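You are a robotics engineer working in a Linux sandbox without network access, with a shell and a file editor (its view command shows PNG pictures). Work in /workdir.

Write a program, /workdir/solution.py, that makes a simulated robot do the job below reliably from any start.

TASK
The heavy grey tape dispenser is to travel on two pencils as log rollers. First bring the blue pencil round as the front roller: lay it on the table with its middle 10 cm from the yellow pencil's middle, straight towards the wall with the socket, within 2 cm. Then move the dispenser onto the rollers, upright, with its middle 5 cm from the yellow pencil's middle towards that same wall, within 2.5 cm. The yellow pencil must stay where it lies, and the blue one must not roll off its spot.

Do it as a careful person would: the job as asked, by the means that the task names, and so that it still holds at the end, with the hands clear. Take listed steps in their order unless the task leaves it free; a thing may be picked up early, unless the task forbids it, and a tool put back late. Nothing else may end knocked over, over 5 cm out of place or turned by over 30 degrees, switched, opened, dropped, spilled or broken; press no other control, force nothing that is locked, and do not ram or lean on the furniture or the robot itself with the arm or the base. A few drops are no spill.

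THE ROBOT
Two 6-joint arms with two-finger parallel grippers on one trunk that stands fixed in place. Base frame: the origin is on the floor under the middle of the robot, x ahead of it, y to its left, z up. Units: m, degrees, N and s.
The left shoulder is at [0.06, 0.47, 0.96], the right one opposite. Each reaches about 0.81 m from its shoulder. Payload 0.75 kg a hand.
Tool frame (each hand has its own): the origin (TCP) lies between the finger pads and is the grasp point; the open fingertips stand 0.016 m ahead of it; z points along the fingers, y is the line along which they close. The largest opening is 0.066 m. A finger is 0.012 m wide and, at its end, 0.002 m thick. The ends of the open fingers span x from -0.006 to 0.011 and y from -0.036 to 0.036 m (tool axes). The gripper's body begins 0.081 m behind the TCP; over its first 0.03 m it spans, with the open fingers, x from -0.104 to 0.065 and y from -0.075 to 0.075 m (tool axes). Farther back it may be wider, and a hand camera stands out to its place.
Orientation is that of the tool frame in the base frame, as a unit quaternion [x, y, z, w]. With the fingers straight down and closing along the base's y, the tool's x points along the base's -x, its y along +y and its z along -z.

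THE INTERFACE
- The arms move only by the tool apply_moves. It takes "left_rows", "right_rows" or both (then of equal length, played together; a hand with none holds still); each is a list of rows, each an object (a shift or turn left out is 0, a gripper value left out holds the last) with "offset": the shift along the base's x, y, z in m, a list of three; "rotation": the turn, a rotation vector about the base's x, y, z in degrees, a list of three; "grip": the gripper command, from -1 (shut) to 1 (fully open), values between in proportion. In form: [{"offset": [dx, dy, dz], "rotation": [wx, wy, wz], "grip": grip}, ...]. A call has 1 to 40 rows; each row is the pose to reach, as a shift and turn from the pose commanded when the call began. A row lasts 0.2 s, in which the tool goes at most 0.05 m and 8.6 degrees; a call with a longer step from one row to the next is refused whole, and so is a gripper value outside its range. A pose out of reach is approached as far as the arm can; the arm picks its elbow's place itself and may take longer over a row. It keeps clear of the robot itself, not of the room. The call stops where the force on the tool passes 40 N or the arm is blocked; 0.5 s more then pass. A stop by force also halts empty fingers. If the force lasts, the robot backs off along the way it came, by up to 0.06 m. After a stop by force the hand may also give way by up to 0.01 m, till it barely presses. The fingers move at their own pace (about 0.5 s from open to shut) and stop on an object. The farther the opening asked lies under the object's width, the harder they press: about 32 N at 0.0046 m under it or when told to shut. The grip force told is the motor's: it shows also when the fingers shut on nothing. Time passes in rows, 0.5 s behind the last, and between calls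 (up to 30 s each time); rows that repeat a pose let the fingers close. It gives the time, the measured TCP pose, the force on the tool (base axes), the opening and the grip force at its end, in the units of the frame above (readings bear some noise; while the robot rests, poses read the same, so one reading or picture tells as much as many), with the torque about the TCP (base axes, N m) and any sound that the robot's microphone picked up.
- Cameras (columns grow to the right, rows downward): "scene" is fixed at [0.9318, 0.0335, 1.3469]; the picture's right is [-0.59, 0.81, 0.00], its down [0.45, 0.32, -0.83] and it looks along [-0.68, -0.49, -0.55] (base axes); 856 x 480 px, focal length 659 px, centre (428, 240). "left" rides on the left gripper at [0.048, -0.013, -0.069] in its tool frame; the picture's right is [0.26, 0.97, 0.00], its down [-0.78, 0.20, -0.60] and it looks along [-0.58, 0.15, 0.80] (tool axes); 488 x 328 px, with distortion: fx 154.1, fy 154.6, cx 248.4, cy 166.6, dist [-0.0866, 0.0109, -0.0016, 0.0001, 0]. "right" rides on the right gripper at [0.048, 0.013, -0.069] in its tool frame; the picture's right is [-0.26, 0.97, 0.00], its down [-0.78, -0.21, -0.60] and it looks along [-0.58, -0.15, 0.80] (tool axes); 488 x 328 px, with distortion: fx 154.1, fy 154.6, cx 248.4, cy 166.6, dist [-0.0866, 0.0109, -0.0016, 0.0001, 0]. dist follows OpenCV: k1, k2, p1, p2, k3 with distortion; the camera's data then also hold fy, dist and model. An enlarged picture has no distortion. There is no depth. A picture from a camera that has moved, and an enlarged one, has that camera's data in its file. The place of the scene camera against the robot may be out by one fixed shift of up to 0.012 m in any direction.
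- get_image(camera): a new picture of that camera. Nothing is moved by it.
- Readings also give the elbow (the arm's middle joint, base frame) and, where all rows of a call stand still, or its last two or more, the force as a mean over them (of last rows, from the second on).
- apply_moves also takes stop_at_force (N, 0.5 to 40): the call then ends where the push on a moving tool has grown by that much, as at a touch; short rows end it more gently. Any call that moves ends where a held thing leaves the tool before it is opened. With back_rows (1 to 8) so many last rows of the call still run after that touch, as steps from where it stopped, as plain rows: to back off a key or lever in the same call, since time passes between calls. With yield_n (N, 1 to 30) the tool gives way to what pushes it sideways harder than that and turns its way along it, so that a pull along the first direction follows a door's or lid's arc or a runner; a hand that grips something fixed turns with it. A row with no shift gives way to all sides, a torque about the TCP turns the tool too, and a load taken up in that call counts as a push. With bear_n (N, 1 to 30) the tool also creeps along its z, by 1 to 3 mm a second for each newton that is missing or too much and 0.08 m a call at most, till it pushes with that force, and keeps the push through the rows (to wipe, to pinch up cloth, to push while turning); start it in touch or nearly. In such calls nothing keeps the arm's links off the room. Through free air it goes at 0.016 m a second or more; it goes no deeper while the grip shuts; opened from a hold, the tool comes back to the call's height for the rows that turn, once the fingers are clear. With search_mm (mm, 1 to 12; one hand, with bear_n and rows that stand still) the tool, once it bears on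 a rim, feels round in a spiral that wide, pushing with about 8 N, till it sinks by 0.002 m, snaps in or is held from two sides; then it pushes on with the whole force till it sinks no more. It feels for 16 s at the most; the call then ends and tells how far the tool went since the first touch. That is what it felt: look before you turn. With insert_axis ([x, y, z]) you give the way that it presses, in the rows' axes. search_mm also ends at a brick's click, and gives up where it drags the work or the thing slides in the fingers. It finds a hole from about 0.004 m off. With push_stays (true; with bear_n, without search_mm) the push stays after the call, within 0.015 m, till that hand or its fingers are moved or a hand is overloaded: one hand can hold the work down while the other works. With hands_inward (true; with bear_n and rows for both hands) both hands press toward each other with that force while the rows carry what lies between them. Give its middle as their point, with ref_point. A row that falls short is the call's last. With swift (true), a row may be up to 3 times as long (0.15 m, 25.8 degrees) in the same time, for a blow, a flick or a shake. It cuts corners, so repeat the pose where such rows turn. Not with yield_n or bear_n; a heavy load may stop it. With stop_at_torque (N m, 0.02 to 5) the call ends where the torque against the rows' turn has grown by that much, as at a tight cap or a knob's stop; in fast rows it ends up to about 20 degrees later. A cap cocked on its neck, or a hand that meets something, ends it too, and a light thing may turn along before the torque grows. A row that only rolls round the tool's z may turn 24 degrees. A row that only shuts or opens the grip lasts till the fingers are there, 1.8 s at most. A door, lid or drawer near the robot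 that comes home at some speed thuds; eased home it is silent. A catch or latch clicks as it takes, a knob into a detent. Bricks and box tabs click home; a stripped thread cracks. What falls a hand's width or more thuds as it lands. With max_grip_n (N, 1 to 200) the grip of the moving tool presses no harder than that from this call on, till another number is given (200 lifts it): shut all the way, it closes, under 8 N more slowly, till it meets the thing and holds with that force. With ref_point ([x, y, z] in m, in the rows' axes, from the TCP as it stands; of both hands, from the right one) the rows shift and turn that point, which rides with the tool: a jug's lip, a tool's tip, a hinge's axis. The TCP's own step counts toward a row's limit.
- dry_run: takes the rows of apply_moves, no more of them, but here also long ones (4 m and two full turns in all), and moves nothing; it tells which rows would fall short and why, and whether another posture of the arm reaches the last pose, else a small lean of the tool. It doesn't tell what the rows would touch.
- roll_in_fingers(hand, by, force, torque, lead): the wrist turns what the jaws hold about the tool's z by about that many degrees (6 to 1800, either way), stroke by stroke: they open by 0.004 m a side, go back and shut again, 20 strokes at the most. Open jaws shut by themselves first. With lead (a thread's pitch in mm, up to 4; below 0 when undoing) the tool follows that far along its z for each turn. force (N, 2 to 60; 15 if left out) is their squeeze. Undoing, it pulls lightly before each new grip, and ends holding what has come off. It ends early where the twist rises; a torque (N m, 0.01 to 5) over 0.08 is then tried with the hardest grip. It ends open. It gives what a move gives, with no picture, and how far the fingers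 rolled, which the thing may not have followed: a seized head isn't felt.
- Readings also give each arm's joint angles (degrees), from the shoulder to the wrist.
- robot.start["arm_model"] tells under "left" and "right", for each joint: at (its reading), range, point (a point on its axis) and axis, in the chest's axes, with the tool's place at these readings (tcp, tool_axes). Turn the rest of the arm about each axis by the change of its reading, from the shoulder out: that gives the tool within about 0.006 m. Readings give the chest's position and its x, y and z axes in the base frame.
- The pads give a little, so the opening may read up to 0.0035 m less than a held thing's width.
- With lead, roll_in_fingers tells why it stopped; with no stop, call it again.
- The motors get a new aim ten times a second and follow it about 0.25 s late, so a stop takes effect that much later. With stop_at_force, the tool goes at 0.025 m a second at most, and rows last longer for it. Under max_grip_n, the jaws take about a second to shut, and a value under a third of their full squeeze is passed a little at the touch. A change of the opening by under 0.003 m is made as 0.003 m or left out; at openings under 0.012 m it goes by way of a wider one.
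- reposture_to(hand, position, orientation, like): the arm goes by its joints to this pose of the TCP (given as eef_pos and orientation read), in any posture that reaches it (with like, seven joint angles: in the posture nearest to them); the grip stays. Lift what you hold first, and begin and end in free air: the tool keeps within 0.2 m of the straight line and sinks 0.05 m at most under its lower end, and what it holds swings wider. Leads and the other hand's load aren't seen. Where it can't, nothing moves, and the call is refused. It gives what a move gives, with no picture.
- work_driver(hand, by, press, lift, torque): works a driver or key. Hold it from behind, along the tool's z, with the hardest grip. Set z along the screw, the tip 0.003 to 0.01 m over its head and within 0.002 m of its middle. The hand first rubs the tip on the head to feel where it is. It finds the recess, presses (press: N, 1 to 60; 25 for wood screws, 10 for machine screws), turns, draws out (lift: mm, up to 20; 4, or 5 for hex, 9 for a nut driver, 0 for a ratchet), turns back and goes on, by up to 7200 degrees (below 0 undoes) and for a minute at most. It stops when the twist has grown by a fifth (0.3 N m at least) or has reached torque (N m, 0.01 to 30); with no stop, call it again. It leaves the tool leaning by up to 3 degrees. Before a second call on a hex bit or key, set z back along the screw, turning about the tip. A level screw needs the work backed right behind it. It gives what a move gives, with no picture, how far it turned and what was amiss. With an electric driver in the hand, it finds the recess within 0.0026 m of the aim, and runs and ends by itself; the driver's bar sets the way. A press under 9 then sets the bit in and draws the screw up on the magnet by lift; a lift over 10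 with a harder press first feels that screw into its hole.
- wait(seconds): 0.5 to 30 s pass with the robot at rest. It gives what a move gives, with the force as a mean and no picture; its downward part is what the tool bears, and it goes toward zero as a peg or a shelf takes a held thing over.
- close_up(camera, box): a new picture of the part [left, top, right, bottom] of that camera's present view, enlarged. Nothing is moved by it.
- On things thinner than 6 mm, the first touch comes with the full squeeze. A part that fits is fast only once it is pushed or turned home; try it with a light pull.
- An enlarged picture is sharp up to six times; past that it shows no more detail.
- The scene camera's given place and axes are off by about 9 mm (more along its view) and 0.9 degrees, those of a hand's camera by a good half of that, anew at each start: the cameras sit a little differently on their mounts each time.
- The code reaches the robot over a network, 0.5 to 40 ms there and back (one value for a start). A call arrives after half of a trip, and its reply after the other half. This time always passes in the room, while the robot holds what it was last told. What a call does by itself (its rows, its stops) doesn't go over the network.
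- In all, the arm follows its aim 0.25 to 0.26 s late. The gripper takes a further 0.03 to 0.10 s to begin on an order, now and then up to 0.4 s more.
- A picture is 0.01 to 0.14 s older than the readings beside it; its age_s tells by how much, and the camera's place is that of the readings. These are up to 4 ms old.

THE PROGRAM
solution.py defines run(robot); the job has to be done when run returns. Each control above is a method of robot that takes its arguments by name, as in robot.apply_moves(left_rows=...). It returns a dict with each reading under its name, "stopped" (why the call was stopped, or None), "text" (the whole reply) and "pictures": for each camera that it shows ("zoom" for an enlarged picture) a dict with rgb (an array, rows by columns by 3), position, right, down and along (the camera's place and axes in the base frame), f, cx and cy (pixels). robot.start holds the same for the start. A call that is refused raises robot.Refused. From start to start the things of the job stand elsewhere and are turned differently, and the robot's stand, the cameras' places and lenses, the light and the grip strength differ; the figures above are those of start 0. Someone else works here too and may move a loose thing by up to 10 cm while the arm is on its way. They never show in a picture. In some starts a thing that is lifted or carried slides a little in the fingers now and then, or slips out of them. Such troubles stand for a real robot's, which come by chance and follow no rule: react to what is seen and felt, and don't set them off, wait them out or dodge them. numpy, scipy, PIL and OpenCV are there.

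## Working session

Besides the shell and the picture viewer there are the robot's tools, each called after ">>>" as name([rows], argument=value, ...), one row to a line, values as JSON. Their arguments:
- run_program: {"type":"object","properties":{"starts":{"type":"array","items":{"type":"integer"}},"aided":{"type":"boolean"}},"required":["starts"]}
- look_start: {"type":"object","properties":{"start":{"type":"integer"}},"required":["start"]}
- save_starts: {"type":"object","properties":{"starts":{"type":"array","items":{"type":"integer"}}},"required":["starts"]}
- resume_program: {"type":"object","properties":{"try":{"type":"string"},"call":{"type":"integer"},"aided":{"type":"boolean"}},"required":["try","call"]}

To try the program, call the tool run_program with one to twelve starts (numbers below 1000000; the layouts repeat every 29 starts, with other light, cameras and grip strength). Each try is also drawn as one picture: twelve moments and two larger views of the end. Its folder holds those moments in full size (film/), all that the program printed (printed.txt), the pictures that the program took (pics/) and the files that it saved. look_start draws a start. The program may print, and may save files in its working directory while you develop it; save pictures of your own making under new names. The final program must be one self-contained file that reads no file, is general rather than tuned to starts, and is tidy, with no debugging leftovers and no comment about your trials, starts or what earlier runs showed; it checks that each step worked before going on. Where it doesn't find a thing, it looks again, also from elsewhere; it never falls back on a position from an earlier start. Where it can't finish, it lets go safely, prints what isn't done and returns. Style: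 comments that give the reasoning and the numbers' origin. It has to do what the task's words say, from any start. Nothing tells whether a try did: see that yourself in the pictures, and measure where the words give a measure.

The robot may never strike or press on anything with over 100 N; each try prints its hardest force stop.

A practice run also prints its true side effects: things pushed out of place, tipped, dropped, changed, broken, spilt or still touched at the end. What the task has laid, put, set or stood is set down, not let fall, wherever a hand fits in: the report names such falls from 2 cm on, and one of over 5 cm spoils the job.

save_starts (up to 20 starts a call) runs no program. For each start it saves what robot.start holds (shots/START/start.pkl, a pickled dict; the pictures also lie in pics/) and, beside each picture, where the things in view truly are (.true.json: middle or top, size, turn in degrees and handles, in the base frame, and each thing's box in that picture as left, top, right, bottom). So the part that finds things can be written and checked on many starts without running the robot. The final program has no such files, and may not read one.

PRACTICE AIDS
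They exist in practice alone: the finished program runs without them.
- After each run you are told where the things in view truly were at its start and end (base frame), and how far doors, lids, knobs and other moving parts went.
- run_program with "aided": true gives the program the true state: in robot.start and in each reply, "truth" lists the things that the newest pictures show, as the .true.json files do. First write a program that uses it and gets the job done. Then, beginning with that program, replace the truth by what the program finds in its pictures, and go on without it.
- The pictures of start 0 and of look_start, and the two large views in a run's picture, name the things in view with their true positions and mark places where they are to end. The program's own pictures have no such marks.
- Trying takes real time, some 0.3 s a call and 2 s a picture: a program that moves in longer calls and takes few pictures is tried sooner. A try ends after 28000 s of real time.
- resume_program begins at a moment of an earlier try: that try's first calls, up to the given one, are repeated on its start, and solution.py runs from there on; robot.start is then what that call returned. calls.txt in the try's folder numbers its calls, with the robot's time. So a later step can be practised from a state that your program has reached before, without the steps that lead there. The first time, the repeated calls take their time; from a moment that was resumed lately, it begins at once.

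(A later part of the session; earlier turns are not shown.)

```bash
cd /workdir && cat src/j_job.py
```

```text
# ---------------------------------------------------------------------------- the job

AHEAD = {"yellow": 0.0, "blue": 0.10, "dispenser": 0.05}  # towards the wall, from the task
# The dispenser rides just 10 mm over the rollers. From there a slip leaves it upright between
# the fingers, whereas a real fall on a pencil's end shoots that pencil away.
CARRY_HEIGHT = {"blue": 30 * MM, "dispenser": ROLLER_HEIGHT + 10 * MM}
WEIGHT = 6.0  # of the dispenser (N), which is most of a hand's payload
LEG = 7 * MM  # between two checks of the hold; a slipped dispenser drags the pencils no farther
CLEAR = 85 * MM  # drawn back so far from a hold, the fingertips are above the roll of tape


def hold_on(name, lean, flip):
    """The tool's pose in the frame of a thing held by its middle. It leans about the jaws' line."""
    rotation = turn(UP * flip) @ turn([0, -lean, 0]) @ FINGERS_DOWN
    if name == "dispenser":
        # The flanks are 39 mm high there. A leaning hand holds a little higher and nearer to
        # the cutter, which then passes 1 cm under the hand's camera.
        return pose_of(rotation, (UP * 24 + np.array([-15, 0, 10]) * np.sin(lean)) * MM)
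    # The fingertips' ends, 11 mm wide about tool x = 2.5 mm, stand on the table by a corner.
    return pose_of(rotation, UP * 5.5 * MM * abs(np.sin(lean)) - rotation @ [2.5 * MM, 0, TIP_AHEAD])


def aloft(place, name="dispenser"):
    return on_table(*place[:2, 3], yaw_of(place), CARRY_HEIGHT[name])


def alike(a, b, distance):
    """Whether two places lie within a distance of each other, and are turned about the same."""
    return distance_on_table(a, b) < distance and abs(wrapped(yaw_of(a) - yaw_of(b))) < 15 * DEG


def route(start, end, leg):
    """Poses along the straight way, both ends included, at most a leg and 25 degrees apart."""
    way = between(start, end)
    legs = int(max(np.linalg.norm(way[:3]) / leg, np.linalg.norm(way[3:]) / (25 * DEG))) + 1
    return [nudged(start, share * way) for share in np.linspace(0, 1, legs + 1)]


def conceded(goal, arm, hold):
    """The dispenser's goal, slid along the rollers and turned a little if the arm is too short.

    A millimetre of sliding, a degree of turning and a degree of tilt (see Arm.laden) together
    bring a leaning hand's wrist 5.5 mm nearer; so each of them stays small.
    """
    share = np.clip((arm.stretch(aloft(goal) @ hold) - arm.WORKING_STRETCH) / (5.5 * MM), 0, 8)
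    ahead, aside = np.sign(arm.outward(goal) @ goal[:3, :2])
    return goal @ pose_of(turn(UP * ahead * aside * share * DEG), [0, -aside * share * MM, 0])


def gap_to(dispenser, points):
    """The least distance from the dispenser's footprint to some points."""
    outside = np.abs(carry(inverse(dispenser), points))[..., :2] - DISPENSER_SIZE[:2] / 2
    return np.linalg.norm(np.maximum(outside, 0), axis=-1).min()


def pencil_line(pose):
    return carry(pose, np.outer(np.linspace(-1, 1, 44), [PENCIL_HALF, 0, 0]))


class Job:
    def __init__(self, robot):
        self.robot, self.belief = robot, Belief()
        self.arms = {side: Arm(robot, side, self.belief) for side in SIDES}
        self.eyes = Eyes(robot, self.belief, self.arms)
        self.parked = set()
        self.arm = None  # the one that is over the table
        self.held = None  # the name of what it holds, and the hold
        self.unchecked = set()  # things that may have moved since they were last seen
        self.home_is_fixed = False
        self.dispenser_side = 1.0  # off which end of the yellow pencil it stood at first
        self.lost_sight = False

    # ------------------------------------------------------------------------ finding things

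    def use(self, arm):
        """Give the table to one arm, or to none: the others wait high before their shoulders."""
        for other in self.arms.values():
            if other is not arm and other not in self.parked:
                self.arm = other
                other.go(pose_of(FINGERS_DOWN, other.shoulder + [0.24, 0, 0.09]))
                self.parked.add(other)
        self.parked.discard(arm)
        self.arm = arm

    def vantage(self, arm, place, distance=0.2):
        """A pose that looks down on a place, lengthwise, leaning outward if it must; or None."""
        outward = arm.outward(place)
        upright = turn(UP * (yaw_of(place) + np.pi * (place[:3, 0] @ outward < 0))) @ FINGERS_DOWN
        for lean in np.arange(0, 41, 4) * DEG:
            pose = backed(pose_of(turn(np.cross(outward, UP) * lean) @ upright, place[:3, 3]), distance)
            if arm.reaches(pose):
                return pose
        return None

    def arms_by_nearness(self, place):
        return sorted(self.arms.values(), key=lambda arm: np.linalg.norm(place[:3, 3] - arm.shoulder))

    def search(self, name, around):
        """Look for a thing ever farther from a place: by the scene camera, then from the hands."""
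        steps = [(x, y, 0) for x in (0, -0.15, 0.15) for y in (0, -0.15, 0.15, -0.3, 0.3)]
        spots = [shifted(around, step) for step in sorted(steps, key=np.linalg.norm)]
        spots = [spot for spot in spots if in_work_space(spot[:3, 3])]
        if any(self.eyes.spot(name, "scene", spot, 0.12) for spot in spots):
            return
        for spot in spots:
            for arm in self.arms_by_nearness(spot):
                pose = self.vantage(arm, spot, 0.27)
                if pose is not None:
                    self.use(arm)
                    arm.go(pose)
                    if self.eyes.spot(name, arm.side, spot, 0.12) or self.eyes.spot(name, "scene", spot, 0.12):
                        return
        raise Setback(f"the {LABELS[name]} is nowhere to be seen")

    def find_all(self):
        """The first pictures give hints; each thing is then seen whole in a picture of its own."""
        hands = np.mean([arm.tool()[:2, 3] for arm in self.arms.values()], axis=0)
        self.use(None)
        picture = self.robot.get_image(camera="scene")["pictures"]["scene"]
        views = [View(picture, self.eyes.camera_pose("scene", picture)()), self.eyes.first["scene"]]
        hints = {}
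        for name in THINGS:
            for view in views:
                middle, radius = np.array([0.5, 0, TABLE_Z]), 1.1  # all that the arms reach
                hint = (find_dispenser(view, middle, radius) if name == "dispenser"
                        else find_pencil(view, name, middle, radius))
                if hint:
                    hints[name] = on_table(*hint.pose[:2, 3], yaw_of(hint.pose))
                    if self.eyes.spot(name, "scene", hints[name], 0.04):
                        break
        for name in sorted(THINGS, key=lambda name: name not in hints):
            if name not in self.belief.known:
                # The things lie together, so a hint far from those already found is a wrong one.
                around = hints.get(name, on_table(*hands, 0))
                found = [self.belief.place(other) for other in THINGS if other in self.belief.known]
                if found and (name not in hints or distance_on_table(around, found[0]) > 0.3):
                    around = found[0]
                self.search(name, around)

    def inspect(self, name, arm=None):
        """Measure a thing from above, and tick off the others that show where they were."""
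        before = {other: self.belief.place(other) for other in THINGS}
        if arm is None:  # beyond 0.7 m, the arm that is already there would look too flatly
            near = self.arm and np.linalg.norm((before[name][:3, 3] - self.arm.shoulder)[:2]) < 0.7
            arm = self.arm if near else self.arms_by_nearness(before[name])[0]
        pose, seen = self.vantage(arm, before[name]), []
        if pose is not None:
            self.use(arm)
            arm.go(pose, opening=FULL_OPENING)
            self.eyes.see_fingertips(arm.side)
            seen = [other for other in THINGS if self.eyes.see(other, arm.side)]
        for other in seen:
            self.unchecked.discard(other)
            if not alike(before[other], self.belief.place(other), 12 * MM):
                self.unchecked.add(other)  # to be confirmed from straight above its new place
        if name not in seen:
            self.search(name, before[name])
            self.unchecked.discard(name)

    def review(self):
        """Look at the pencils with the hands clear. Only a fixed camera tells a small shift of all."""
        self.use(None)
        for name in PENCILS:
            self.eyes.spot(name, "scene", self.belief.place(name), 0.03)
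        self.unchecked.update(name for name in THINGS if not self.in_place(name))

    # ------------------------------------------------------------------------ planning

    def goal(self, name):
        """Where a thing belongs, turned the nearer way round.

        The yellow pencil is a roller for the way to the wall, so that way runs square to it,
        away from the robot. Its home is where it lay before the dispenser could disturb it.
        """
        if not self.home_is_fixed:
            self.belief.mark_home()
        home = self.belief.place("home")
        wall = wrapped(yaw_of(home) + np.pi / 2, np.pi)
        now = yaw_of(self.belief.place(name))
        swing = wrapped((wall if name == "dispenser" else yaw_of(home)) - now, np.pi)
        middle = home[:3, 3] + AHEAD[name] * turn(UP * wall)[:, 0]
        return on_table(*middle[:2], now + swing, ROLLER_HEIGHT if name == "dispenser" else 0)

    def pencil_lines(self):
        return [pencil_line(self.belief.place(name)) for name in PENCILS]

    def siding(self):
        """A place for the dispenser 15 mm off the yellow pencil's end, on the side it came from."""
        aside = self.dispenser_side * (PENCIL_HALF + 15 * MM + DISPENSER_SIZE[1] / 2)
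        middle = carry(self.belief.place("home"), [aside, 0, 0])
        return on_table(*middle[:2], yaw_of(self.goal("dispenser")))

    def holds(self, name, goal, leans):
        """Each arm and hold, the most upright first, with which a thing can be taken."""
        place = self.belief.place(name)
        for lean in leans:
            for arm in self.arms_by_nearness(place):
                # The hand's camera looks outward, and the fingers lean that way.
                outward = sum(pose[:3, 0] @ arm.outward(pose) for pose in (place, goal))
                hold = hold_on(name, lean * DEG, np.pi * (outward < 0))
                if self.can_work(arm, place @ hold):
                    note("try", name, arm.side, lean)  #DEV
                    yield arm, hold

    @staticmethod
    def can_work(arm, tool):
        return arm.reaches(tool, arm.WORKING_STRETCH + MM) and arm.reaches(backed(tool, CLEAR))

    def can_carry(self, arm, hold, goal, most_tilt):
        """Whether an arm gets the dispenser from where it stands to a goal through the air."""
        place = self.belief.place("dispenser")
        tool = place @ hold
        for pose in route(aloft(place), aloft(conceded(goal, arm, hold)), LEG):
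            tool = arm.laden(pose @ hold, tool, most_tilt, spare=15 * MM)
            if tool is None:
                return False
        return self.can_work(arm, shifted(tool, goal[:3, 3] - aloft(goal)[:3, 3]))

    # ------------------------------------------------------------------------ handling

    def approach(self, name, hold, distances, opening):
        """Come down on a thing in stages, looking at it anew at each; gives the pose to hold it at."""
        arm, planned = self.arm, self.belief.place(name)
        for distance in distances:
            arm.go(backed(self.belief.place(name) @ hold, distance), 15 * MM, opening)
            self.eyes.see_fingertips(arm.side)
            if not (self.eyes.see(name, arm.side) or self.eyes.see(name, "scene") or self.lost_sight):
                # If it is still there when seen from higher up, it was only hard to see from here.
                self.lost_sight = True
                raise Setback(f"the {LABELS[name]} is no longer under the hand")
            if not alike(planned, self.belief.place(name), 15 * MM):
                raise Setback(f"the {LABELS[name]} has been moved")
        self.lost_sight = False
        return self.belief.place(name) @ hold

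    def pick_pencil(self, name, hold):
        tool = self.approach(name, hold, (0.09, 0.04), opening=30 * MM)
        self.arm.touch_down(tool, clear=12 * MM)
        self.arm.relax()
        self.shut_on(name, hold)

    def pick_dispenser(self, hold):
        arm = self.arm
        tool = self.approach("dispenser", hold, (0.12, CLEAR, 0.06), FULL_OPENING)
        # The fingertips pass the flanks' upper edges 32 mm before the hold; centre them above that.
        for distance in np.array([50, 46, 43, 40]) * MM:
            left = arm.go(backed(tool, distance), pace=5 * MM)
            if abs(left @ tool[:3, 1]) < 1.2 * MM:
                break
        for distance in np.array([30, 20, 10, 0]) * MM:
            left = arm.go(backed(tool, distance), pace=5 * MM)
            if left @ tool[:3, 2] > 8 * MM:
                raise Setback("a finger came down on the dispenser")
        self.shut_on("dispenser", hold)

    def shut_on(self, name, hold):
        self.held = name, hold
        self.arm.grip(0)
        self.check_hold()

    def holding(self):
        # The opening reads up to 3.5 mm under a held thing's width.
        return -5 * MM < self.arm.opening - SIZES[self.held[0]][1] < 3 * MM

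    def check_hold(self):
        if not self.holding():
            raise Setback(f"the {LABELS[self.held[0]]} is not in the fingers")

    def take(self, name, arm, hold):
        """Get hold of a thing; False if things aren't where the plan took them to be."""
        note("plan", name, arm.side, np.arccos(-hold[2, 2]) / DEG)  #DEV
        self.inspect(name, arm)
        if self.arm is not arm or self.unchecked:
            return False
        if name == "dispenser":
            self.home_is_fixed = True
            self.unchecked.update(THINGS)
            self.pick_dispenser(hold)
        else:
            self.unchecked.add(name)
            self.pick_pencil(name, hold)
        return True

    def carry_pencil(self, goal):
        name, hold = self.held
        for pose in route(aloft(self.belief.place(name), name), aloft(goal, name), 40 * MM):
            self.arm.go(pose @ hold, pace=10 * MM)
            self.check_hold()
        self.set_down(goal @ hold)

    def carry_dispenser(self, goal):
        """Carry it low and in short legs, making up for any slide before it goes on."""
        arm, (name, hold) = self.arm, self.held
        place = self.belief.place(name)
        hold = shifted(hold, between(hold, inverse(place) @ arm.tool())[:3] * UP)  # as it came out
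        self.held = name, hold
        first = self.eyes.view_of_held(arm.side, hold)
        arm.relax(WEIGHT)
        # Straight up first, since it may stand askew on a pencil.
        legs = [pose_of(place[:3, :3], aloft(place)[:3, 3]), *route(aloft(place), aloft(goal), LEG)]
        made_up = 0.0
        while legs:
            leg = legs.pop(0)
            tool = self.bearable(leg @ self.held[1])
            note("tilt", np.linalg.norm(between(tool, leg @ hold)[3:]) / DEG)  #DEV
            arm.go(tool, pace=6 * MM)
            self.check_hold()
            sunk = dispenser_sunk(first, self.eyes.view_of_held(arm.side, hold))
            note("slid", np.array([sunk / MM, 0]))  #DEV
            if sunk > made_up + 3 * MM:
                # The flatter the camera looks along the tape, the more of a slide it may miss.
                rise = sunk * (1 + 0.6 * abs(hold[0, 2]))
                made_up, self.held = sunk, (name, shifted(hold, UP * rise))
                legs.insert(0, leg)
                # Too shallow a hold wouldn't catch a slip. It is renewed where the table is bare.
                if sunk > 7 * MM and gap_to(leg, self.pencil_lines()) > 4 * MM:
                    raise Setback("the dispenser has slid in the fingers")
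        self.set_down(pose_of(tool[:3, :3], (goal @ self.held[1])[:3, 3]))

    def bearable(self, tool):
        """A pose that the laden arm gets to: this one, or one a little tilted or lower."""
        for short in np.array([0, 3, 6]) * MM:
            pose = self.arm.laden(shifted(tool, -UP * short), self.arm.tool(), most_tilt=10 * DEG)
            if pose is not None:
                return pose
        raise Setback("the dispenser is too heavy so far out")

    def drag_dispenser(self, goal):
        """Slide it over the table, which takes the half of its weight that the shoulder can't."""
        arm, (name, hold) = self.arm, self.held
        arm.relax(WEIGHT / 2)
        for pose in route(self.belief.place(name), goal, 2 * LEG)[1:]:
            arm.go(pose @ hold, pace=4 * MM, pressing=True)
            self.check_hold()
        self.set_down(goal @ hold)

    def set_down(self, landing):
        """Lower what is held till the table or the rollers bear it, and let go."""
        name, hold = self.held
        height = self.arm.tool()[2, 3] - landing[2, 3]
        self.arm.touch_down(landing, clear=min(height - 6 * MM, 14 * MM))
        self.let_go((landing @ inverse(hold))[2, 3])

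    def let_go(self, level):
        arm, (name, hold) = self.arm, self.held
        arm.relax()
        place = arm.tool() @ inverse(hold)
        place[2, 3] = level
        self.belief.put(name, place, [8 * MM, 8 * MM, 4 * DEG, *Belief.ASKEW[3:]])
        arm.grip(SIZES[name][1] + 16 * MM)
        self.held = None
        if name == "dispenser":
            for roller in PENCILS:
                self.belief.loosen(roller, [5 * MM, 5 * MM, 2 * DEG, 0, 0, 0])

    def clear_hand(self):
        """Put down what the hand may still hold, and draw it back, slowly at first."""
        if self.held and self.holding():
            tool = self.arm.tool()
            self.set_down(shifted(tool, UP * (TABLE_Z - (tool @ inverse(self.held[1]))[2, 3])))
        elif self.held:
            self.let_go(TABLE_Z)
        if self.arm:
            tool = self.arm.tool()
            # Back along the fingers, but never sideways against what stands between them.
            sideways = unit(tool[:3, 1] * [1, 1, 0])
            back = sideways * (tool[:3, 2] @ sideways) - tool[:3, 2]
            for distance, pace in np.array([(15, 6), (40, 9), (80, 14), (140, 22)]) * MM:
                if self.arm.tool()[2, 3] < TABLE_Z + 0.14:
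                    self.arm.go(shifted(tool, back * distance), pace)

    def off(self, name): return distance_on_table(self.belief.place(name), self.goal(name))  #DEV
    def in_place(self, name):
        place, goal = self.belief.place(name), self.goal(name)
        # Well inside the task's 20 and 25 mm, as a place is seen to within some 4 mm.
        allowed = {"yellow": 20, "blue": 17 if self.home_is_fixed else 9, "dispenser": 17}[name] * MM
        if name == "dispenser":
            rollers = carry(inverse(place), [self.belief.place(roller)[:3, 3] for roller in PENCILS])
            if np.abs(rollers[:, 0]).max() > DISPENSER_SIZE[0] / 2 - 2 * BEVEL:
                return False
        return alike(place, goal, allowed)

    def lay(self, name):
        """Take a pencil to its goal; a dispenser that is in its way goes aside first."""
        goal = self.goal(name)
        way = [pencil_line(pose) for pose in route(self.belief.place(name), goal, LEG)]
        if gap_to(self.belief.place("dispenser"), way) < 4 * MM:
            self.shift_dispenser(self.siding)
            return
        for arm, hold in self.holds(name, goal, range(0, 41, 4)):
            if self.can_work(arm, goal @ hold):
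                if self.take(name, arm, hold):
                    self.carry_pencil(self.goal(name))
                return
        raise Setback(f"the {LABELS[name]} is out of reach")

    def shift_dispenser(self, goal_of):
        """Take it towards the place that goal_of gives, which follows what is seen meanwhile."""
        goal = goal_of()
        # Level if that can be done. Past 28 degrees of lean the camera comes close to the cutter.
        for leans, most_tilt in ((range(0, 29, 4), 0), (range(28, 37, 4), 8 * DEG)):
            for arm, hold in self.holds("dispenser", goal, leans):
                if self.can_carry(arm, hold, goal, most_tilt):
                    if self.take("dispenser", arm, hold):
                        self.carry_dispenser(conceded(goal_of(), arm, hold))
                    return
        # It stands too far out to be lifted inward, so it is first drawn nearer.
        way = route(self.belief.place("dispenser"), self.siding(), LEG)
        if len(way) > 2 and all(gap_to(pose, self.pencil_lines()) > 2 * MM for pose in way[1:]):
            for arm, hold in self.holds("dispenser", goal, range(28, 45, 4)):
                if self.can_work(arm, way[-1] @ hold):
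                    if self.take("dispenser", arm, hold):
                        self.drag_dispenser(self.siding())
                    return
        raise Setback("the dispenser is out of reach")

    def step(self):
        """Do the first thing that is still to be done; tells whether there was none."""
        self.clear_hand()
        if len(self.belief.known) < len(THINGS):
            self.find_all()
            self.unchecked.add("blue")
            beside = inverse(self.belief.place("yellow")) @ self.belief.place("dispenser")
            self.dispenser_side = np.sign(beside[0, 3])
        for name in 2 * ("dispenser", "blue", "yellow"):
            if name in self.unchecked:
                self.inspect(name)
        note("STATE", np.array([self.off(n) for n in THINGS]) / MM)  #DEV
        if gap_to(self.goal("dispenser"), self.belief.place("yellow")[:3, 3]) > 20 * MM:
            return True  # it is no roller any more, and it isn't to be handled
        if not self.in_place("blue"):
            self.lay("blue")
        elif not self.in_place("dispenser"):
            self.shift_dispenser(lambda: self.goal("dispenser"))
        elif self.arm:
            self.review()
        else:
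            return True
        return False

    def stand_clear(self):
        self.clear_hand()
        self.use(None)
        return True

    def shortfalls(self):
        """What isn't done, in words."""
        missing = [name for name in THINGS if name not in self.belief.known]
        if missing:
            return [f"the {LABELS[name]} wasn't found" for name in missing]
        return [f"the {LABELS[name]} isn't seen to be in its place"
                for name in THINGS if name in self.unchecked or not self.in_place(name)]


def persist(robot, action, rounds):
    """Repeat an action till it tells that it is through, or meets one trouble over and over."""
    troubles = []
    for _ in range(rounds):
        try:
            if action():
                return True
            troubles = []
        except (Setback, robot.Refused) as trouble:
            print("Setback:", trouble)
            note("SETBACK", trouble)  #DEV
            troubles.append(str(trouble))
            if troubles.count(troubles[-1]) >= 10:
                break
    return False


def run(robot):
    robot = watch(robot)  #DEV
    job = Job(robot)
    watch.job = job  #DEV
    # Four rounds do the job; each slip or moved thing costs up to three more.
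    persist(robot, job.step, rounds=40)
    shortfalls = job.shortfalls()
    if not persist(robot, job.stand_clear, rounds=4):
        shortfalls.append("the hands may not be clear of the table")
    print("Not done: " + "; ".join(shortfalls) if shortfalls else "Done.")
    finish(job)  #DEV
```

```bash
cd /workdir && cat src/h_arm.py src/i_eyes.py
```

```text
# ---------------------------------------------------------------------------- arms

FULL_OPENING = 66 * MM


class Arm:
    """Moves one hand to where it truly should be, against the friction of its soft joints."""

    # How far each joint trails its command while it turns. The commands lead by that much.
    FRICTION = np.array([0.16, 0.9, 0.32, 0.4, 0.16, 0.12]) * DEG
    STIFFNESS = np.array([140, 140, 230, 40, 40, 40])  # N m a radian
    # From shoulder to wrist. The straighter the arm, the more of the joints' friction reads as
    # force on the tool; these limits keep that under the 40 N stop.
    STRAIGHT, STRETCH, WORKING_STRETCH = 0.606, 0.590, 0.578
    # With the dispenser farther out than this, the shoulder holds it up but can't raise it.
    HEAVING_RADIUS = 0.52

    def __init__(self, robot, side, belief):
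        self.robot, self.side, self.belief = robot, side, belief
        self.kinematics = Kinematics(robot.start, side)
        self.shoulder = self.kinematics.points[1]
        self.wrist = carry(inverse(self.kinematics.tool), self.kinematics.points[4])
        self.roll_axis = self.kinematics.axes[5] @ self.kinematics.tool[:3, :3]
        self.lead = np.zeros(6)
        self.strain = np.zeros(6)  # how much farther the command lies where the hand presses
        self.read(robot.start)

    def read(self, reply):
        side = self.side
        self.told = pose_of(Rotation.from_quat(reply[f"{side}_orientation"]).as_matrix(),
                            reply[f"{side}_eef_pos"])
        rounded = np.array(reply[f"{side}_joint angles"])[JOINTS] * DEG
        exact = self.kinematics.solve(self.told, rounded)
        self.angles = rounded if exact is None else exact
        self.opening, self.force = reply[f"{side}_gripper_width"], reply[f"{side}_ft_force"]

    def tool(self, angles=None):
        """The true pose of the tool, as far as it is known."""
        angles = (self.angles if angles is None else angles) + self.belief[self.side, "offsets"]
        return nudged(self.kinematics.forward(angles), self.belief[self.side, "flex"])

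    def angles_for(self, tool, near):
        """The readings at which the tool is truly at a pose, or as near as the arm stretches."""
        tool = nudged(tool, -self.belief[self.side, "flex"])
        beyond = max(self.stretch(tool) - self.STRETCH, 0)
        tool = shifted(tool, beyond * unit(self.shoulder - carry(tool, self.wrist)))
        offsets = self.belief[self.side, "offsets"]
        angles = self.kinematics.solve(tool, near + offsets)
        if angles is None:
            return None
        if np.cos(angles[3]) < 0:  # the same pose with the wrist the right way up
            angles = angles * [1, 1, 1, 1, -1, 1] + [0, 0, 0, np.pi, 0, np.pi]
        return wrapped(angles - offsets)

    def stretch(self, tool):
        return np.linalg.norm(carry(tool, self.wrist) - self.shoulder)

    def outward(self, pose):
        return unit((pose[:3, 3] - self.shoulder) * [1, 1, 0])

    def reaches(self, tool, stretch=STRETCH):
        """Whether a pose keeps the elbow bent, and leaves the joints room for their lead."""
        angles = self.angles_for(tool, self.angles) if self.stretch(tool) <= stretch else None
        low, high = self.kinematics.limits.T
        return angles is not None and np.minimum(angles - low, high - angles).min() > 2.5 * DEG

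    def laden(self, tool, before, most_tilt, spare=0.0):
        """A pose, tilted about its TCP as little as lets the laden arm get there; or None.

        Each degree brings the wrist 3 mm nearer where the arm is too short, or leaves it 3 mm
        farther out where the shoulder can't rise from the pose before.
        """
        def upper_arm_slope(wrists):  # the upper arm and the forearm are equally long
            lengths = np.linalg.norm(wrists, axis=-1)
            return np.arcsin(wrists[..., 2] / lengths) + np.arccos(np.minimum(lengths / self.STRAIGHT, 1))

        tilts = sorted(np.linspace(-most_tilt, most_tilt, 201), key=abs)
        turns = np.outer(tilts, np.cross(self.outward(tool), UP))
        wrists = Rotation.from_rotvec(turns).apply(tool[:3, :3] @ self.wrist) + tool[:3, 3] - self.shoulder
        fit = np.linalg.norm(wrists, axis=1) < self.WORKING_STRETCH
        # The weight of hand and load acts about midway between the wrist and the TCP.
        radius = (carry(before, self.wrist / 2) - self.shoulder) @ self.outward(before)
        if radius + spare > self.HEAVING_RADIUS:
            fit &= upper_arm_slope(wrists) <= upper_arm_slope(carry(before, self.wrist) - self.shoulder)
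        return nudged(tool, np.r_[0, 0, 0, turns[fit.argmax()]]) if fit.any() else None

    def go(self, target, pace=25 * MM, opening=None, pressing=False):
        """Move to a pose by at most pace a row; gives what is left of the way (base axes)."""
        angles, lead, commands = self.angles + self.strain, self.lead, []
        start = self.tool(angles)

        def angles_at(pose):
            found = self.angles_for(pose, angles)
            if found is None:
                raise Setback(f"a pose is out of the {self.side} arm's reach")
            return found

        # The last joint's roll is taken apart, as the shorter way round may lie past its stop.
        roll = (angles_at(target) - angles)[5] * self.roll_axis
        gap = between(start, target @ pose_of(turn(-roll), 0))
        # The limits of a row are 50 mm and 8.6 degrees; a change of lead takes up the rest.
        turning = np.linalg.norm(gap[3:] + start[:3, :3] @ roll)
        count = int(max(np.linalg.norm(gap[:3]) / pace, turning / (5 * DEG))) + 1
        for share in np.arange(1, count + 1) / count:
            # The wrist goes straight, so all poses between two that are in reach are in reach.
            rotation = turn(share * gap[3:]) @ start[:3, :3] @ turn(share * roll)
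            wrist = (1 - share) * carry(start, self.wrist) + share * carry(target, self.wrist)
            then = angles_at(pose_of(rotation, wrist - rotation @ self.wrist))
            # The lead builds up over a short way, so that a tiny correction doesn't flip it.
            lead = np.clip(lead + 3 * (then - angles), -self.FRICTION, self.FRICTION)
            angles = then
            commands.append(angles + lead)
        self.send(commands + commands[-1:], lead, opening)
        if pressing:
            self.strain = angles - self.angles
        left = target[:3, 3] - self.tool()[:3, 3]
        note("go", self.side, target[:3, 3], "left", left / MM)  #DEV
        return left

    def grip(self, opening):
        """Move the fingers, and stand still till they are there (up to 1 s with their delay)."""
        strain = self.strain
        self.send([self.angles + self.lead + strain] * 4, self.lead, opening)
        self.strain = strain

    def relax(self, load=0.0):
        """Stop pressing: bring the command back to the hand, and as far above as a load (N) will sag."""
        sag = load * self.kinematics.jacobian(self.angles)[2] / self.STIFFNESS
        lead = self.lead / 2  # too little to move a joint on, yet it keeps it from springing back
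        self.send([self.angles + lead, self.angles + lead + sag], lead, None)

    def send(self, commands, lead, opening):
        before = self.tool()
        poses = [self.kinematics.forward(q) for q in [self.angles + self.lead + self.strain, *commands]]
        self.lead, self.strain = lead, np.zeros(6)
        stopped = None
        while len(poses) > 1 and not stopped:
            rows = [{"offset": step[:3].tolist(), "rotation": (step[3:] / DEG).tolist()}
                    for step in (between(poses[0], pose) for pose in poses[1:41])]
            if opening is not None:
                rows[0]["grip"] = float(np.clip(2 * opening / FULL_OPENING - 1, -1, 1))
            reply = self.robot.apply_moves(**{f"{self.side}_rows": rows})
            self.read(reply)
            poses, stopped = poses[40:], reply["stopped"]
        way = between(before, self.tool())
        self.belief.arm_moved(self.side, np.linalg.norm(way * np.repeat([1, 0.2], 3)))
        if stopped:
            self.lead = np.zeros(6)
            raise Setback(f"the {self.side} arm stopped: {stopped}")

    def touch_down(self, landing, clear):
        """Feel down to a pose, from clear above it, till the hand stalls against something."""
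        behind = []
        # The arm is a spring of about 1.6 N a mm, so a step adds 5 N at most. The commands only
        # ever go down, since a joint that turns back makes the hand hop.
        for height in np.arange(clear, -36 * MM, -3 * MM):
            behind.append(-self.go(shifted(landing, UP * height), 6 * MM, pressing=True)[2])
            # A joint that sticks stalls the hand too, but for less way, and reads as 6 N at most.
            enough = (4 if self.force[2] > 7.5 else 13) * MM
            if behind[-1] - min(behind) > enough and behind[-1] - behind[-2] > 2 * MM:
                note("touch", (self.tool()[2, 3] - landing[2, 3]) / MM)  #DEV
                return
        raise Setback("nothing was felt where the table should be")


# ---------------------------------------------------------------------------- looking

SIZES = {"dispenser": DISPENSER_SIZE,
         **dict.fromkeys(PENCILS, 2 * np.array([PENCIL_HALF, PENCIL_RADIUS, PENCIL_RADIUS]))}


class Eyes:
    """Takes pictures and feeds what they show to the belief. It moves nothing."""

    def __init__(self, robot, belief, arms):
        self.robot, self.belief, self.arms = robot, belief, arms
        self.mounts = {side: inverse(arm.told) @ told_pose(robot.start["pictures"][side])
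                       for side, arm in arms.items()}
        self.first = {camera: View(picture, self.camera_pose(camera, picture)())
                      for camera, picture in robot.start["pictures"].items()}
        self.fingertips_seen = dict.fromkeys(SIDES, 0)

    def mount(self, side):
        return self.mounts[side] @ small_pose(self.belief[side, "mount"])

    def camera_pose(self, camera, picture):
        """A function that gives the camera's true pose for this picture, under the belief."""
        told = told_pose(picture)
        if camera == "scene":
            return lambda: nudged(told, self.belief["scene"])
        # The arm creeps a little after a move; the picture's own data tell where it had got to.
        arm = self.arms[camera]
        angles = arm.kinematics.solve(told @ inverse(self.mounts[camera]), arm.angles)
        return lambda: arm.tool(angles) @ self.mount(camera)

    def close_up(self, camera, points):
        """An enlarged picture of the box around some points; None if they are out of view."""
        view = self.first[camera]
        if camera != "scene":
            view.pose = self.arms[camera].tool() @ self.mount(camera)
        size = np.array(view.logs.shape[1::-1])
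        middle, pixels = view.pixels(points.mean(0)), view.pixels(points)
        if (middle < 0).any() or (middle > size).any():
            return None
        box = np.r_[np.maximum(pixels.min(0), 0), np.minimum(pixels.max(0) + 1, size)]
        try:
            return self.robot.close_up(camera=camera, box=box.astype(int).tolist())["pictures"]["zoom"]
        except self.robot.Refused:
            return None

    def spot(self, name, camera, pose, margin):
        """Look for a thing within a margin around a pose; tells whether it was seen."""
        for again in (False, True):
            half = SIZES[name] / 2 + margin
            picture = self.close_up(camera, carry(pose, [
                (x * half[0], y * half[1], z) for x in (-1, 1) for y in (-1, 1) for z in (0, SIZES[name][2])]))
            if picture is None:
                return False
            camera_pose = self.camera_pose(camera, picture)
            view = View(picture, camera_pose())
            if name == "dispenser":
                sighting = (find_dispenser(view, pose[:3, 3], margin + 0.05, pose[2, 3] - TABLE_Z)
                            or trace_dispenser(view, pose))
            else:
                sighting = find_pencil(view, name, pose[:3, 3], margin + 0.12)
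            taken = sighting is not None and self.belief.take(
                name, sighting, camera_pose, sighting.whole or again and name in self.belief.known)
            note_sight(self, name, camera, view, pose, margin, sighting, taken)  #DEV
            if taken or sighting is None:
                return taken
            pose, margin = sighting.pose, 0.04  # a part of it shows somewhere new: look there
        return False

    def see(self, name, camera):
        """Look at a thing where it was, then as far round as somebody may have moved it."""
        place = self.belief.place(name)
        return self.spot(name, camera, place, 0.03) or self.spot(name, camera, place, 0.12)

    def see_fingertips(self, side):
        """Learn how the camera sits on the hand. Two pictures with wood behind the tips will do."""
        if self.fingertips_seen[side] >= 2:
            return
        picture = self.robot.get_image(camera=side)["pictures"][side]
        sighting = find_fingertips(View(picture, self.mount(side)), np.eye(4), self.arms[side].opening)
        SIGHTS.append(dict(n=watch.n, name="tips", pic=picture, cam=self.mount(side), opening=self.arms[side].opening, got=sighting is not None))  #DEV
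        if sighting and self.belief.update(lambda: sighting.misfit(inverse(self.mount(side)))):
            self.fingertips_seen[side] += 1
        note("tips", side, sighting is not None, self.fingertips_seen[side], self.belief[side, "mount"] / np.repeat([MM, DEG], 3), self.belief.last)  #DEV

    def view_of_held(self, side, hold):
        """The hand's view, posed in the frame of the thing that it holds."""
        picture = self.robot.get_image(camera=side)["pictures"][side]
        SIGHTS.append(dict(n=watch.n, name="tape", pic=picture, cam=hold @ self.mount(side)))  #DEV
        return View(picture, hold @ self.mount(side))
```

```bash
cd /workdir && ls; ls runs 2>/dev/null | tail -15; cat slips.py | head -40; python3 slips.py 019_start201 | tail -30
```

```text
build.sh
core.py
ds.py
ed.py
exlib.py
feet.py
mock.py
mont.py
pics
rep.py
runs
shots
sight.pkl
slips.py
solution.py
src
src_bak1
src_bak2
start0
summ.py
t_dbg.py
t_dim.py
t_ds.py
t_fr.py
t_ik.py
t_lift.py
t_ov.py
t_plan.py
t_pnp.py
t_reach.py
t_shots.py
t_sink.py
t_tape.py
t_tau.py
t_td.py
t_tips.py
t_v.py
t_x.py
018_start23
018_start3
018_start5
019_start174
019_start201
019_start202
019_start204
019_start205
019_start206
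019_start207
019_start208
019_start209
019_start210
019_start211
019_start212
import sys,re
for r in sys.argv[1:]:
    on=0;row=''
    for l in open(f'runs/{r}/dev.txt'):
        if l.startswith('plan'):on='dispenser' in l;print(row,'\n'+r,l.strip()) if on else 0;row=''
        if not on:continue
        m=re.match(r'  #(\d+) t(\S+) \w+ \d+ \[(.*?)\] F \[(.*?)\] T \[(.*?)\] w (\S+) (\S+)(.*)',l)
        if m and float(m[7])>10:
            if row:print(row)
            row=f"#{m[1]} t{m[2]} {[round(float(x)) for x in m[3].split()]} Fz{m[4].split(',')[2]} w{float(m[6])*1e3:.0f} g{float(m[7]):.0f} {'STOP'*('stopped' in m[8])} {'SOUND'*('[' in m[8])}"
        m=re.match(r' +TRUE \[\(\[(.*?)\], (\S+), (\S+), \[(\S+),',l)
        if m:row+=f" T{[round(float(x)*1e3) for x in m[1].split(',')]} y{float(m[2]):.0f} tilt{m[3]} foot{float(m[4])*1e3-760:.0f}"
        if l.startswith('slid'):row+=' s'+','.join('%.0f'%float(x) for x in l[6:-2].split())
        if l.startswith('SETB'):row+=' SETBACK'
    print(row)
#104 t103.7 [352, 60, 806] Fz -1.6 w58 g33   T[355, 55, 813] y-6 tilt1 foot16 s0,0
#106 t104.8 [355, 53, 805] Fz -2.4 w58 g33   T[358, 48, 813] y-6 tilt1 foot15 s0,0
#108 t105.9 [357, 45, 805] Fz -2.0 w58 g33   T[360, 40, 812] y-6 tilt1 foot15 s0,0
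#110 t106.9 [359, 40, 804] Fz -1.8 w58 g34   T[362, 35, 811] y-6 tilt1 foot14 s0,0
#112 t108.0 [362, 33, 805] Fz -1.6 w58 g33   T[365, 28, 812] y-6 tilt1 foot15 s0,0
#114 t109.2 [365, 28, 805] Fz -2.1 w58 g33   T[368, 23, 812] y-6 tilt1 foot15 s0,0
#116 t110.3 [366, 19, 805] Fz -2.0 w58 g33   T[369, 14, 813] y-6 tilt1 foot15 s0,0
#118 t111.2 [368, 15, 805] Fz -1.0 w58 g33   T[371, 10, 812] y-6 tilt1 foot14 s0,0
#120 t112.4 [372, 8, 805] Fz -1.9 w58 g33   T[375, 3, 812] y-6 tilt2 foot14 s0,0
#122 t113.5 [373, 1, 803] Fz -2.3 w58 g33   T[377, -4, 811] y-6 tilt1 foot13 s0,0
#124 t114.7 [376, -5, 805] Fz -2.5 w58 g33   T[379, -10, 813] y-6 tilt1 foot15 s0,0
#126 t115.8 [380, -12, 804] Fz -2.3 w58 g33   T[383, -17, 811] y-6 tilt1 foot14 s0,0
#128 t116.9 [382, -16, 804] Fz -2.8 w58 g33   T[385, -21, 812] y-6 tilt1 foot14 s0,0
#130 t118.1 [384, -25, 804] Fz -2.6 w58 g33   T[387, -30, 812] y-6 tilt1 foot14 s0,0
#132 t119.2 [384, -32, 803] Fz -2.4 w58 g33   T[387, -36, 811] y-6 tilt1 foot13 s0,0
#134 t120.4 [388, -38, 804] Fz -3.7 w58 g33   T[392, -43, 812] y-6 tilt1 foot14 s0,0
#136 t121.5 [391, -43, 805] Fz -2.9 w58 g33   T[395, -47, 813] y-6 tilt2 foot15 s0,0
#138 t122.6 [392, -51, 804] Fz -3.7 w58 g32   T[395, -56, 812] y-6 tilt1 foot14 s0,0
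#140 t123.8 [394, -58, 804] Fz -2.8 w58 g33   T[398, -63, 812] y-6 tilt1 foot14 s0,0
#142 t124.7 [399, -62, 806] Fz -2.0 w58 g32   T[402, -67, 814] y-6 tilt3 foot14 s0,0
#144 t125.9 [400, -71, 804] Fz -1.6 w58 g33   T[403, -75, 812] y-6 tilt5 foot10 s0,0
#146 t126.8 [402, -74, 802] Fz -1.7 w58 g33   T[404, -78, 809] y-6 tilt6 foot6 s0,0
#148 t128.0 [404, -78, 803] Fz 3.7 w58 g32  
#149 t128.9 [404, -79, 803] Fz 4.8 w58 g33  
#150 t129.8 [405, -80, 802] Fz 5.7 w58 g33  
#151 t130.7 [406, -80, 800] Fz 5.6 w58 g34  
#152 t131.6 [407, -81, 798] Fz 7.2 w58 g32  
#153 t132.5 [407, -82, 798] Fz 7.5 w58 g33  
#154 t133.5 [407, -82, 798] Fz 9.0 w58 g32  
#155 t134.4 [408, -85, 800] Fz -2.1 w58 g32  
```

```bash
cd /workdir && ls runs/019_start201; grep -n "plan\|try\|STATE\|SETB\|touch" runs/019_start201/dev.txt; sed -n '/#140 /,/#165 /p' runs/019_start201/dev.txt | cut -c1-220
```

```text
calls.txt
dev.txt
film
film.png
pics
printed.txt
sights.pkl
solution.py
19:STATE [  0.   96.2 251.8]
20:try blue right 0
21:plan blue right 0.0
46:touch 4.9
69:touch 4.8
87:STATE [  0.    8.  251.9]
88:try dispenser left 0
89:try dispenser left 4
90:try dispenser left 8
91:try dispenser left 12
92:try dispenser left 16
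93:try dispenser left 20
94:try dispenser left 24
95:try dispenser left 28
96:try dispenser left 28
97:plan dispenser left 28.0
118:SETBACK the dispenser has been moved
133:STATE [  0.    7.7 163.2]
134:try dispenser left 0
135:try dispenser left 4
136:try dispenser left 8
137:try dispenser left 12
138:try dispenser left 16
139:try dispenser left 20
140:try dispenser left 24
141:try dispenser left 28
142:try dispenser left 28
143:plan dispenser left 28.0
311:touch 3.4
332:STATE [12.  11.7  6.4]
337:STATE [15.2 10.   9.1]
  #140 t123.8 left 3 [394.2 -58.4 804.4] F [-13.7, 28.6, -2.8] T [-0.2, -0.2, -0.13] w 0.058 33.0   
go left [ 0.396 -0.061  0.805] left [0.6 1.5 0.3]
     TRUE [([0.398, -0.063, 0.812], -6.0, 1, [0.774, 0.849])]
slid [0. 0.]
tilt 1.5
  #142 t124.7 left 2 [398.7 -62.1 805.9] F [-11.6, 26.6, -2.0] T [0.2, 0.25, 0.13] w 0.058 32.5   
go left [ 0.398 -0.067  0.805] left [-1.4 -1.2 -1.3]
     TRUE [([0.402, -0.067, 0.814], -6.0, 3, [0.774, 0.853])]
slid [0. 0.]
tilt 3.7
  #144 t125.9 left 3 [400.4 -70.7 804.5] F [-1.2, 6.1, -1.6] T [0.27, 0.25, 0.17] w 0.058 33.2   
go left [ 0.401 -0.074  0.805] left [-0.485  1.045  0.061]
     TRUE [([0.403, -0.075, 0.812], -6.0, 5, [0.77, 0.854])]
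slid [0. 0.]
tilt 6.0
  #146 t126.8 left 2 [401.5 -73.7 801.5] F [-4.6, 11.7, -1.7] T [0.14, 0.25, 0.15] w 0.058 33.1   
go left [ 0.403 -0.08   0.805] left [ 0.9 -2.3  3. ]
     TRUE [([0.404, -0.078, 0.809], -6.0, 6, [0.766, 0.853])]
slid [0. 0.]
  #148 t128.0 left 3 [403.6 -77.5 802.6] F [-11.7, 26.4, 3.7] T [0.51, 0.49, 0.08] w 0.058 32.5   
go left [ 0.403 -0.08   0.796] left [-1.   1.5 -7.1]
  #149 t128.9 left 2 [404.4 -79.3 802.8] F [-3.5, 7.3, 4.8] T [0.53, 0.59, 0.16] w 0.058 32.8   
go left [ 0.403 -0.08   0.793] left [ -1.8   3.3 -10.4]
  #150 t129.8 left 2 [405.1 -80.2 801.8] F [-7.1, 18.5, 5.7] T [0.53, 0.52, 0.13] w 0.058 33.2   
go left [ 0.403 -0.08   0.79 ] left [ -2.4   4.2 -12.4]
  #151 t130.7 left 2 [405.9 -80.2 800.4] F [-3.6, 8.3, 5.6] T [0.52, 0.52, 0.13] w 0.058 33.5   
go left [ 0.403 -0.08   0.787] left [ -3.2   4.2 -14. ]
  #152 t131.6 left 2 [406.8 -80.7 797.8] F [-3.3, 8.6, 7.2] T [0.55, 0.52, 0.21] w 0.058 32.4   
go left [ 0.403 -0.08   0.784] left [ -4.1   4.7 -14.4]
  #153 t132.5 left 2 [407.2 -81.6 797.8] F [0.9, -3.5, 7.5] T [0.62, 0.47, 0.15] w 0.058 32.9   
go left [ 0.403 -0.08   0.781] left [ -4.5   5.7 -17.4]
  #154 t133.5 left 2 [407.4 -82.1 797.8] F [1.7, -2.9, 9.0] T [0.66, 0.52, 0.18] w 0.058 32.2   
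go left [ 0.403 -0.08   0.778] left [ -4.6   6.2 -20.4]
touch 3.4
  #155 t134.4 left 2 [408.5 -84.6 799.9] F [4.7, -7.5, -2.1] T [0.25, 0.29, 0.19] w 0.058 32.4   
  #156 t135.7 left 4 [409.2 -85.3 801.3] F [-6.2, 11.8, -0.7] T [-0.03, 0.15, 0.07] w 0.066 0.0   
  #157 t137.0 left 4 [402.  -83.8 812.5] F [13.0, -29.6, -6.8] T [0.24, 0.2, 0.22] w 0.066 0.1   
go left [ 0.401 -0.088  0.815] left [-1.2 -0.5  1.1]
  #158 t138.3 left 4 [385.6 -83.4 834.3] F [11.6, -27.1, -7.7] T [-0.09, -0.16, -0.15] w 0.066 0.0   
go left [ 0.387 -0.087  0.835] left [ 1.2  0.8 -0.2]
  #159 t139.7 left 4 [365.3 -81.7 868.1] F [9.7, -24.8, -4.6] T [-0.31, 0.07, -0.18] w 0.066 0.1   
go left [ 0.365 -0.084  0.868] left [-1.   1.7 -1.2]
  #160 t141.0 left 4 [331.7 -76.2 917.4] F [8.9, -24.0, -2.3] T [-0.23, -0.17, -0.27] w 0.066 0.1   
go left [ 0.331 -0.08   0.917] left [-1.1  0.2 -1.4]
  #161 t142.9 left 7 [385.8 -46.3 968.9] F [-1.7, 1.3, 2.0] T [0.17, -0.02, 0.03] w 0.066 0.1   
go left [ 0.389 -0.046  0.96 ] left [ 0.5  2.7 -9. ]
see #162 yellow left 0.03 whole [366.1 -95.5 -86.2   0.1   0.   -0. ] [9.6 9.5 4. ] err [0.1, 3.5, -0.2]
see #163 blue left 0.03 whole [451.2 -79.5 -91.   -1.1  -0.1   0.2] [3.7 3.7 4. ] err [5.2, 3.5, 0.0]
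see #164 dispenser left 0.03 whole [416.  -89.9  -6.7   6.9   0.1  -1. ] [ 10.    0.6 112. ] err [5.0, 3.1, 0.3]
  #165 t147.9 left 18 [343.  -44.5 945.7] F [9.2, -14.0, -1.8] T [-0.11, -0.07, 0.04] w 0.066 0.2   
```

```bash
cd /workdir && python3 slips.py 019_start206; sed -n '/plan dispenser/,$p' runs/019_start206/dev.txt | grep -v "^go\|^tilt\|^slid\|^  #" | cut -c1-200 | tail -50
```

```text
 
019_start206 plan dispenser left 0.0
#84 t88.4 [342, 203, 785] Fz 7.2 w58 g25   T[341, 205, 796] y0 tilt0 foot0
#86 t89.4 [342, 203, 786] Fz -3.8 w58 g25  
#87 t90.7 [340, 202, 800] Fz -17.5 w58 g25   T[340, 204, 810] y0 tilt1 foot13 s0,0
#89 t91.7 [343, 204, 804] Fz -14.4 w58 g25   T[342, 205, 814] y0 tilt0 foot18 s0,0
#91 t93.0 [340, 197, 806] Fz -3.7 w58 g25   T[339, 198, 816] y1 tilt0 foot20 s0,0
#93 t94.2 [343, 190, 804] Fz -2.9 w58 g25   T[342, 191, 815] y0 tilt1 foot18 s0,0
#95 t95.4 [343, 184, 802] Fz 0.0 w58 g25   T[342, 185, 805] y0 tilt0 foot9 s6,0
#97 t96.6 [340, 184, 803] Fz -17.7 w58 g25   T[340, 185, 807] y0 tilt1 foot9 s6,0
#99 t98.4 [346, 176, 816] Fz -7.0 w58 g25   T[342, 177, 797] y-1 tilt0 foot0 s28,0
#101 t99.8 [340, 176, 824] Fz -17.7 w58 g25   T[335, 178, 805] y0 tilt2 foot7 s28,0
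#103 t101.1 [345, 170, 832] Fz -16.3 w58 g25   T[340, 172, 812] y-1 tilt1 foot16 s28,0
#105 t102.3 [343, 161, 836] Fz -3.3 w58 g25   T[338, 162, 816] y0 tilt1 foot20 s28,0
#107 t103.5 [345, 158, 831] Fz -3.4 w58 g25   T[341, 159, 811] y-1 tilt1 foot14 s28,0
#109 t104.7 [343, 148, 831] Fz -4.3 w58 g25   T[339, 149, 811] y0 tilt1 foot14 s28,0
#111 t105.7 [345, 144, 831] Fz -3.2 w58 g25   T[341, 146, 812] y-1 tilt1 foot15 s28,0
#113 t106.9 [344, 133, 831] Fz -4.3 w58 g26   T[340, 134, 811] y0 tilt1 foot14 s28,0
#115 t107.9 [348, 131, 831] Fz -4.0 w58 g25   T[344, 132, 811] y-1 tilt1 foot15 s28,0
#117 t109.2 [345, 121, 831] Fz -4.5 w58 g25   T[340, 122, 811] y0 tilt1 foot14 s28,0
#119 t110.4 [348, 117, 831] Fz -4.0 w58 g25   T[344, 118, 811] y-1 tilt1 foot14 s28,0
#121 t111.6 [347, 107, 831] Fz -5.0 w58 g25   T[342, 109, 811] y0 tilt1 foot14 s28,0
#123 t112.6 [348, 102, 831] Fz -4.3 w58 g25   T[345, 104, 811] y-1 tilt1 foot15 s28,0
#125 t113.8 [347, 95, 831] Fz -1.8 w58 g25   T[343, 96, 811] y-1 tilt1 foot14 s28,0
#127 t115.0 [351, 88, 831] Fz -3.5 w58 g25   T[347, 89, 811] y0 tilt0 foot15 s28,0
#129 t116.2 [348, 80, 832] Fz -5.4 w58 g25   T[345, 81, 812] y0 tilt1 foot14 s28,0
#131 t117.2 [350, 76, 831] Fz -4.7 w58 g25   T[347, 77, 811] y0 tilt1 foot14 s28,0
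#133 t118.5 [349, 66, 832] Fz -4.8 w58 g25   T[345, 66, 812] y0 tilt1 foot15 s28,0
#135 t119.7 [352, 68, 827] Fz 0.8 w58 g25  
#136 t120.6 [352, 68, 824] Fz 0.1 w58 g25  
#137 t121.6 [353, 68, 823] Fz 5.1 w58 g25  
#138 t122.5 [354, 68, 823] Fz 8.0 w58 g25  
#139 t123.5 [354, 68, 823] Fz -3.6 w58 g25  
plan dispenser left 0.0
tips left True 1 [-0.1  3.6 11.1 -0.1  0.  -0.2] [9.  8.8 4. ]
see #69 yellow left 0.03 whole [301.3  70.3 -89.4   0.1   0.    0. ] [1.3 1.3 4. ] err [0.3, 2.3, 0.6]
see #70 blue left 0.03 whole [398.4  70.7 -89.2  -1.1   0.    0.2] [1.  0.9 4. ] err [0.4, 4.7, 0.8]
see #71 dispenser left 0.03 whole [340.4 207.9   0.7   0.1  -0.1  -0.1] [  6.5   2.8 102. ] err [-0.6, 2.9, 0.7]
tips left True 2 [-0.1  3.4 11.1 -0.2  0.1 -0.2] [0.5 0.3 4. ]
see #74 dispenser left 0.03 whole [340.7 207.7   0.7   0.1  -0.1  -0.1] [  4.3   0.2 103. ] err [-0.3, 2.7, 0.7]
see #76 dispenser left 0.03 whole [341.6 207.5   0.6   0.1  -0.1  -0.1] [ 3.9  0.8 93. ] err [0.6, 2.5, 0.6]
see #78 dispenser left 0.03 whole [341.6 207.6   0.6   0.1  -0.1  -0.1] [ 3.5  0.6 84. ] err [0.6, 2.6, 0.6]
     TRUE [([0.341, 0.205, 0.796], 0.0, 0, [0.76, 0.832])]
     TRUE [([0.34, 0.204, 0.81], 0.0, 1, [0.773, 0.848])]
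     TRUE [([0.342, 0.205, 0.814], 0.0, 0, [0.778, 0.85])]
     TRUE [([0.339, 0.198, 0.816], 1.0, 0, [0.78, 0.852])]
     TRUE [([0.342, 0.191, 0.815], 0.0, 1, [0.778, 0.851])]
     TRUE [([0.342, 0.185, 0.805], 0.0, 0, [0.769, 0.842])]
     TRUE [([0.34, 0.185, 0.807], 0.0, 1, [0.769, 0.844])]
     TRUE [([0.342, 0.177, 0.797], -1.0, 0, [0.76, 0.833])]
     TRUE [([0.335, 0.178, 0.805], 0.0, 2, [0.767, 0.843])]
     TRUE [([0.34, 0.172, 0.812], -1.0, 1, [0.776, 0.849])]
     TRUE [([0.338, 0.162, 0.816], 0.0, 1, [0.78, 0.853])]
     TRUE [([0.341, 0.159, 0.811], -1.0, 1, [0.774, 0.848])]
     TRUE [([0.339, 0.149, 0.811], 0.0, 1, [0.774, 0.849])]
     TRUE [([0.341, 0.146, 0.812], -1.0, 1, [0.775, 0.849])]
     TRUE [([0.34, 0.134, 0.811], 0.0, 1, [0.774, 0.848])]
     TRUE [([0.344, 0.132, 0.811], -1.0, 1, [0.775, 0.848])]
     TRUE [([0.34, 0.122, 0.811], 0.0, 1, [0.774, 0.848])]
     TRUE [([0.344, 0.118, 0.811], -1.0, 1, [0.774, 0.848])]
     TRUE [([0.342, 0.109, 0.811], 0.0, 1, [0.774, 0.849])]
     TRUE [([0.345, 0.104, 0.811], -1.0, 1, [0.775, 0.848])]
     TRUE [([0.343, 0.096, 0.811], -1.0, 1, [0.774, 0.848])]
     TRUE [([0.347, 0.089, 0.811], 0.0, 0, [0.775, 0.847])]
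     TRUE [([0.345, 0.081, 0.812], 0.0, 1, [0.774, 0.849])]
     TRUE [([0.347, 0.077, 0.811], 0.0, 1, [0.774, 0.847])]
     TRUE [([0.345, 0.066, 0.812], 0.0, 1, [0.775, 0.849])]
touch 1.3
see #145 yellow left 0.03 whole [302.2  63.1 -87.5   0.1   0.    0. ] [5.3 5.1 4. ] err [0.2, 8.1, 0.5]
see #146 blue left 0.03 whole [399.5  67.8 -89.3  -1.9   0.    0. ] [0.7 0.6 4. ] err [0.5, 9.8, -0.3]
see #147 dispenser left 0.03 whole [352.3  75.9  -0.3   8.3  -0.7   0. ] [  9.5   0.9 109. ] err [2.3, 6.9, 0.7]
STATE [7.  4.8 5.3]
see #149 yellow scene 0.03 whole [304.   58.3 -87.3   0.1   0.    0. ] [4.7 4.4 4. ] err [2.0, 3.3, 0.7]
see #150 blue scene 0.03 whole [401.6  61.2 -88.9  -0.4   0.    0.1] [2.1 1.8 4. ] err [2.6, 3.2, 0.1]
STATE [12.6 10.   0.2]
```

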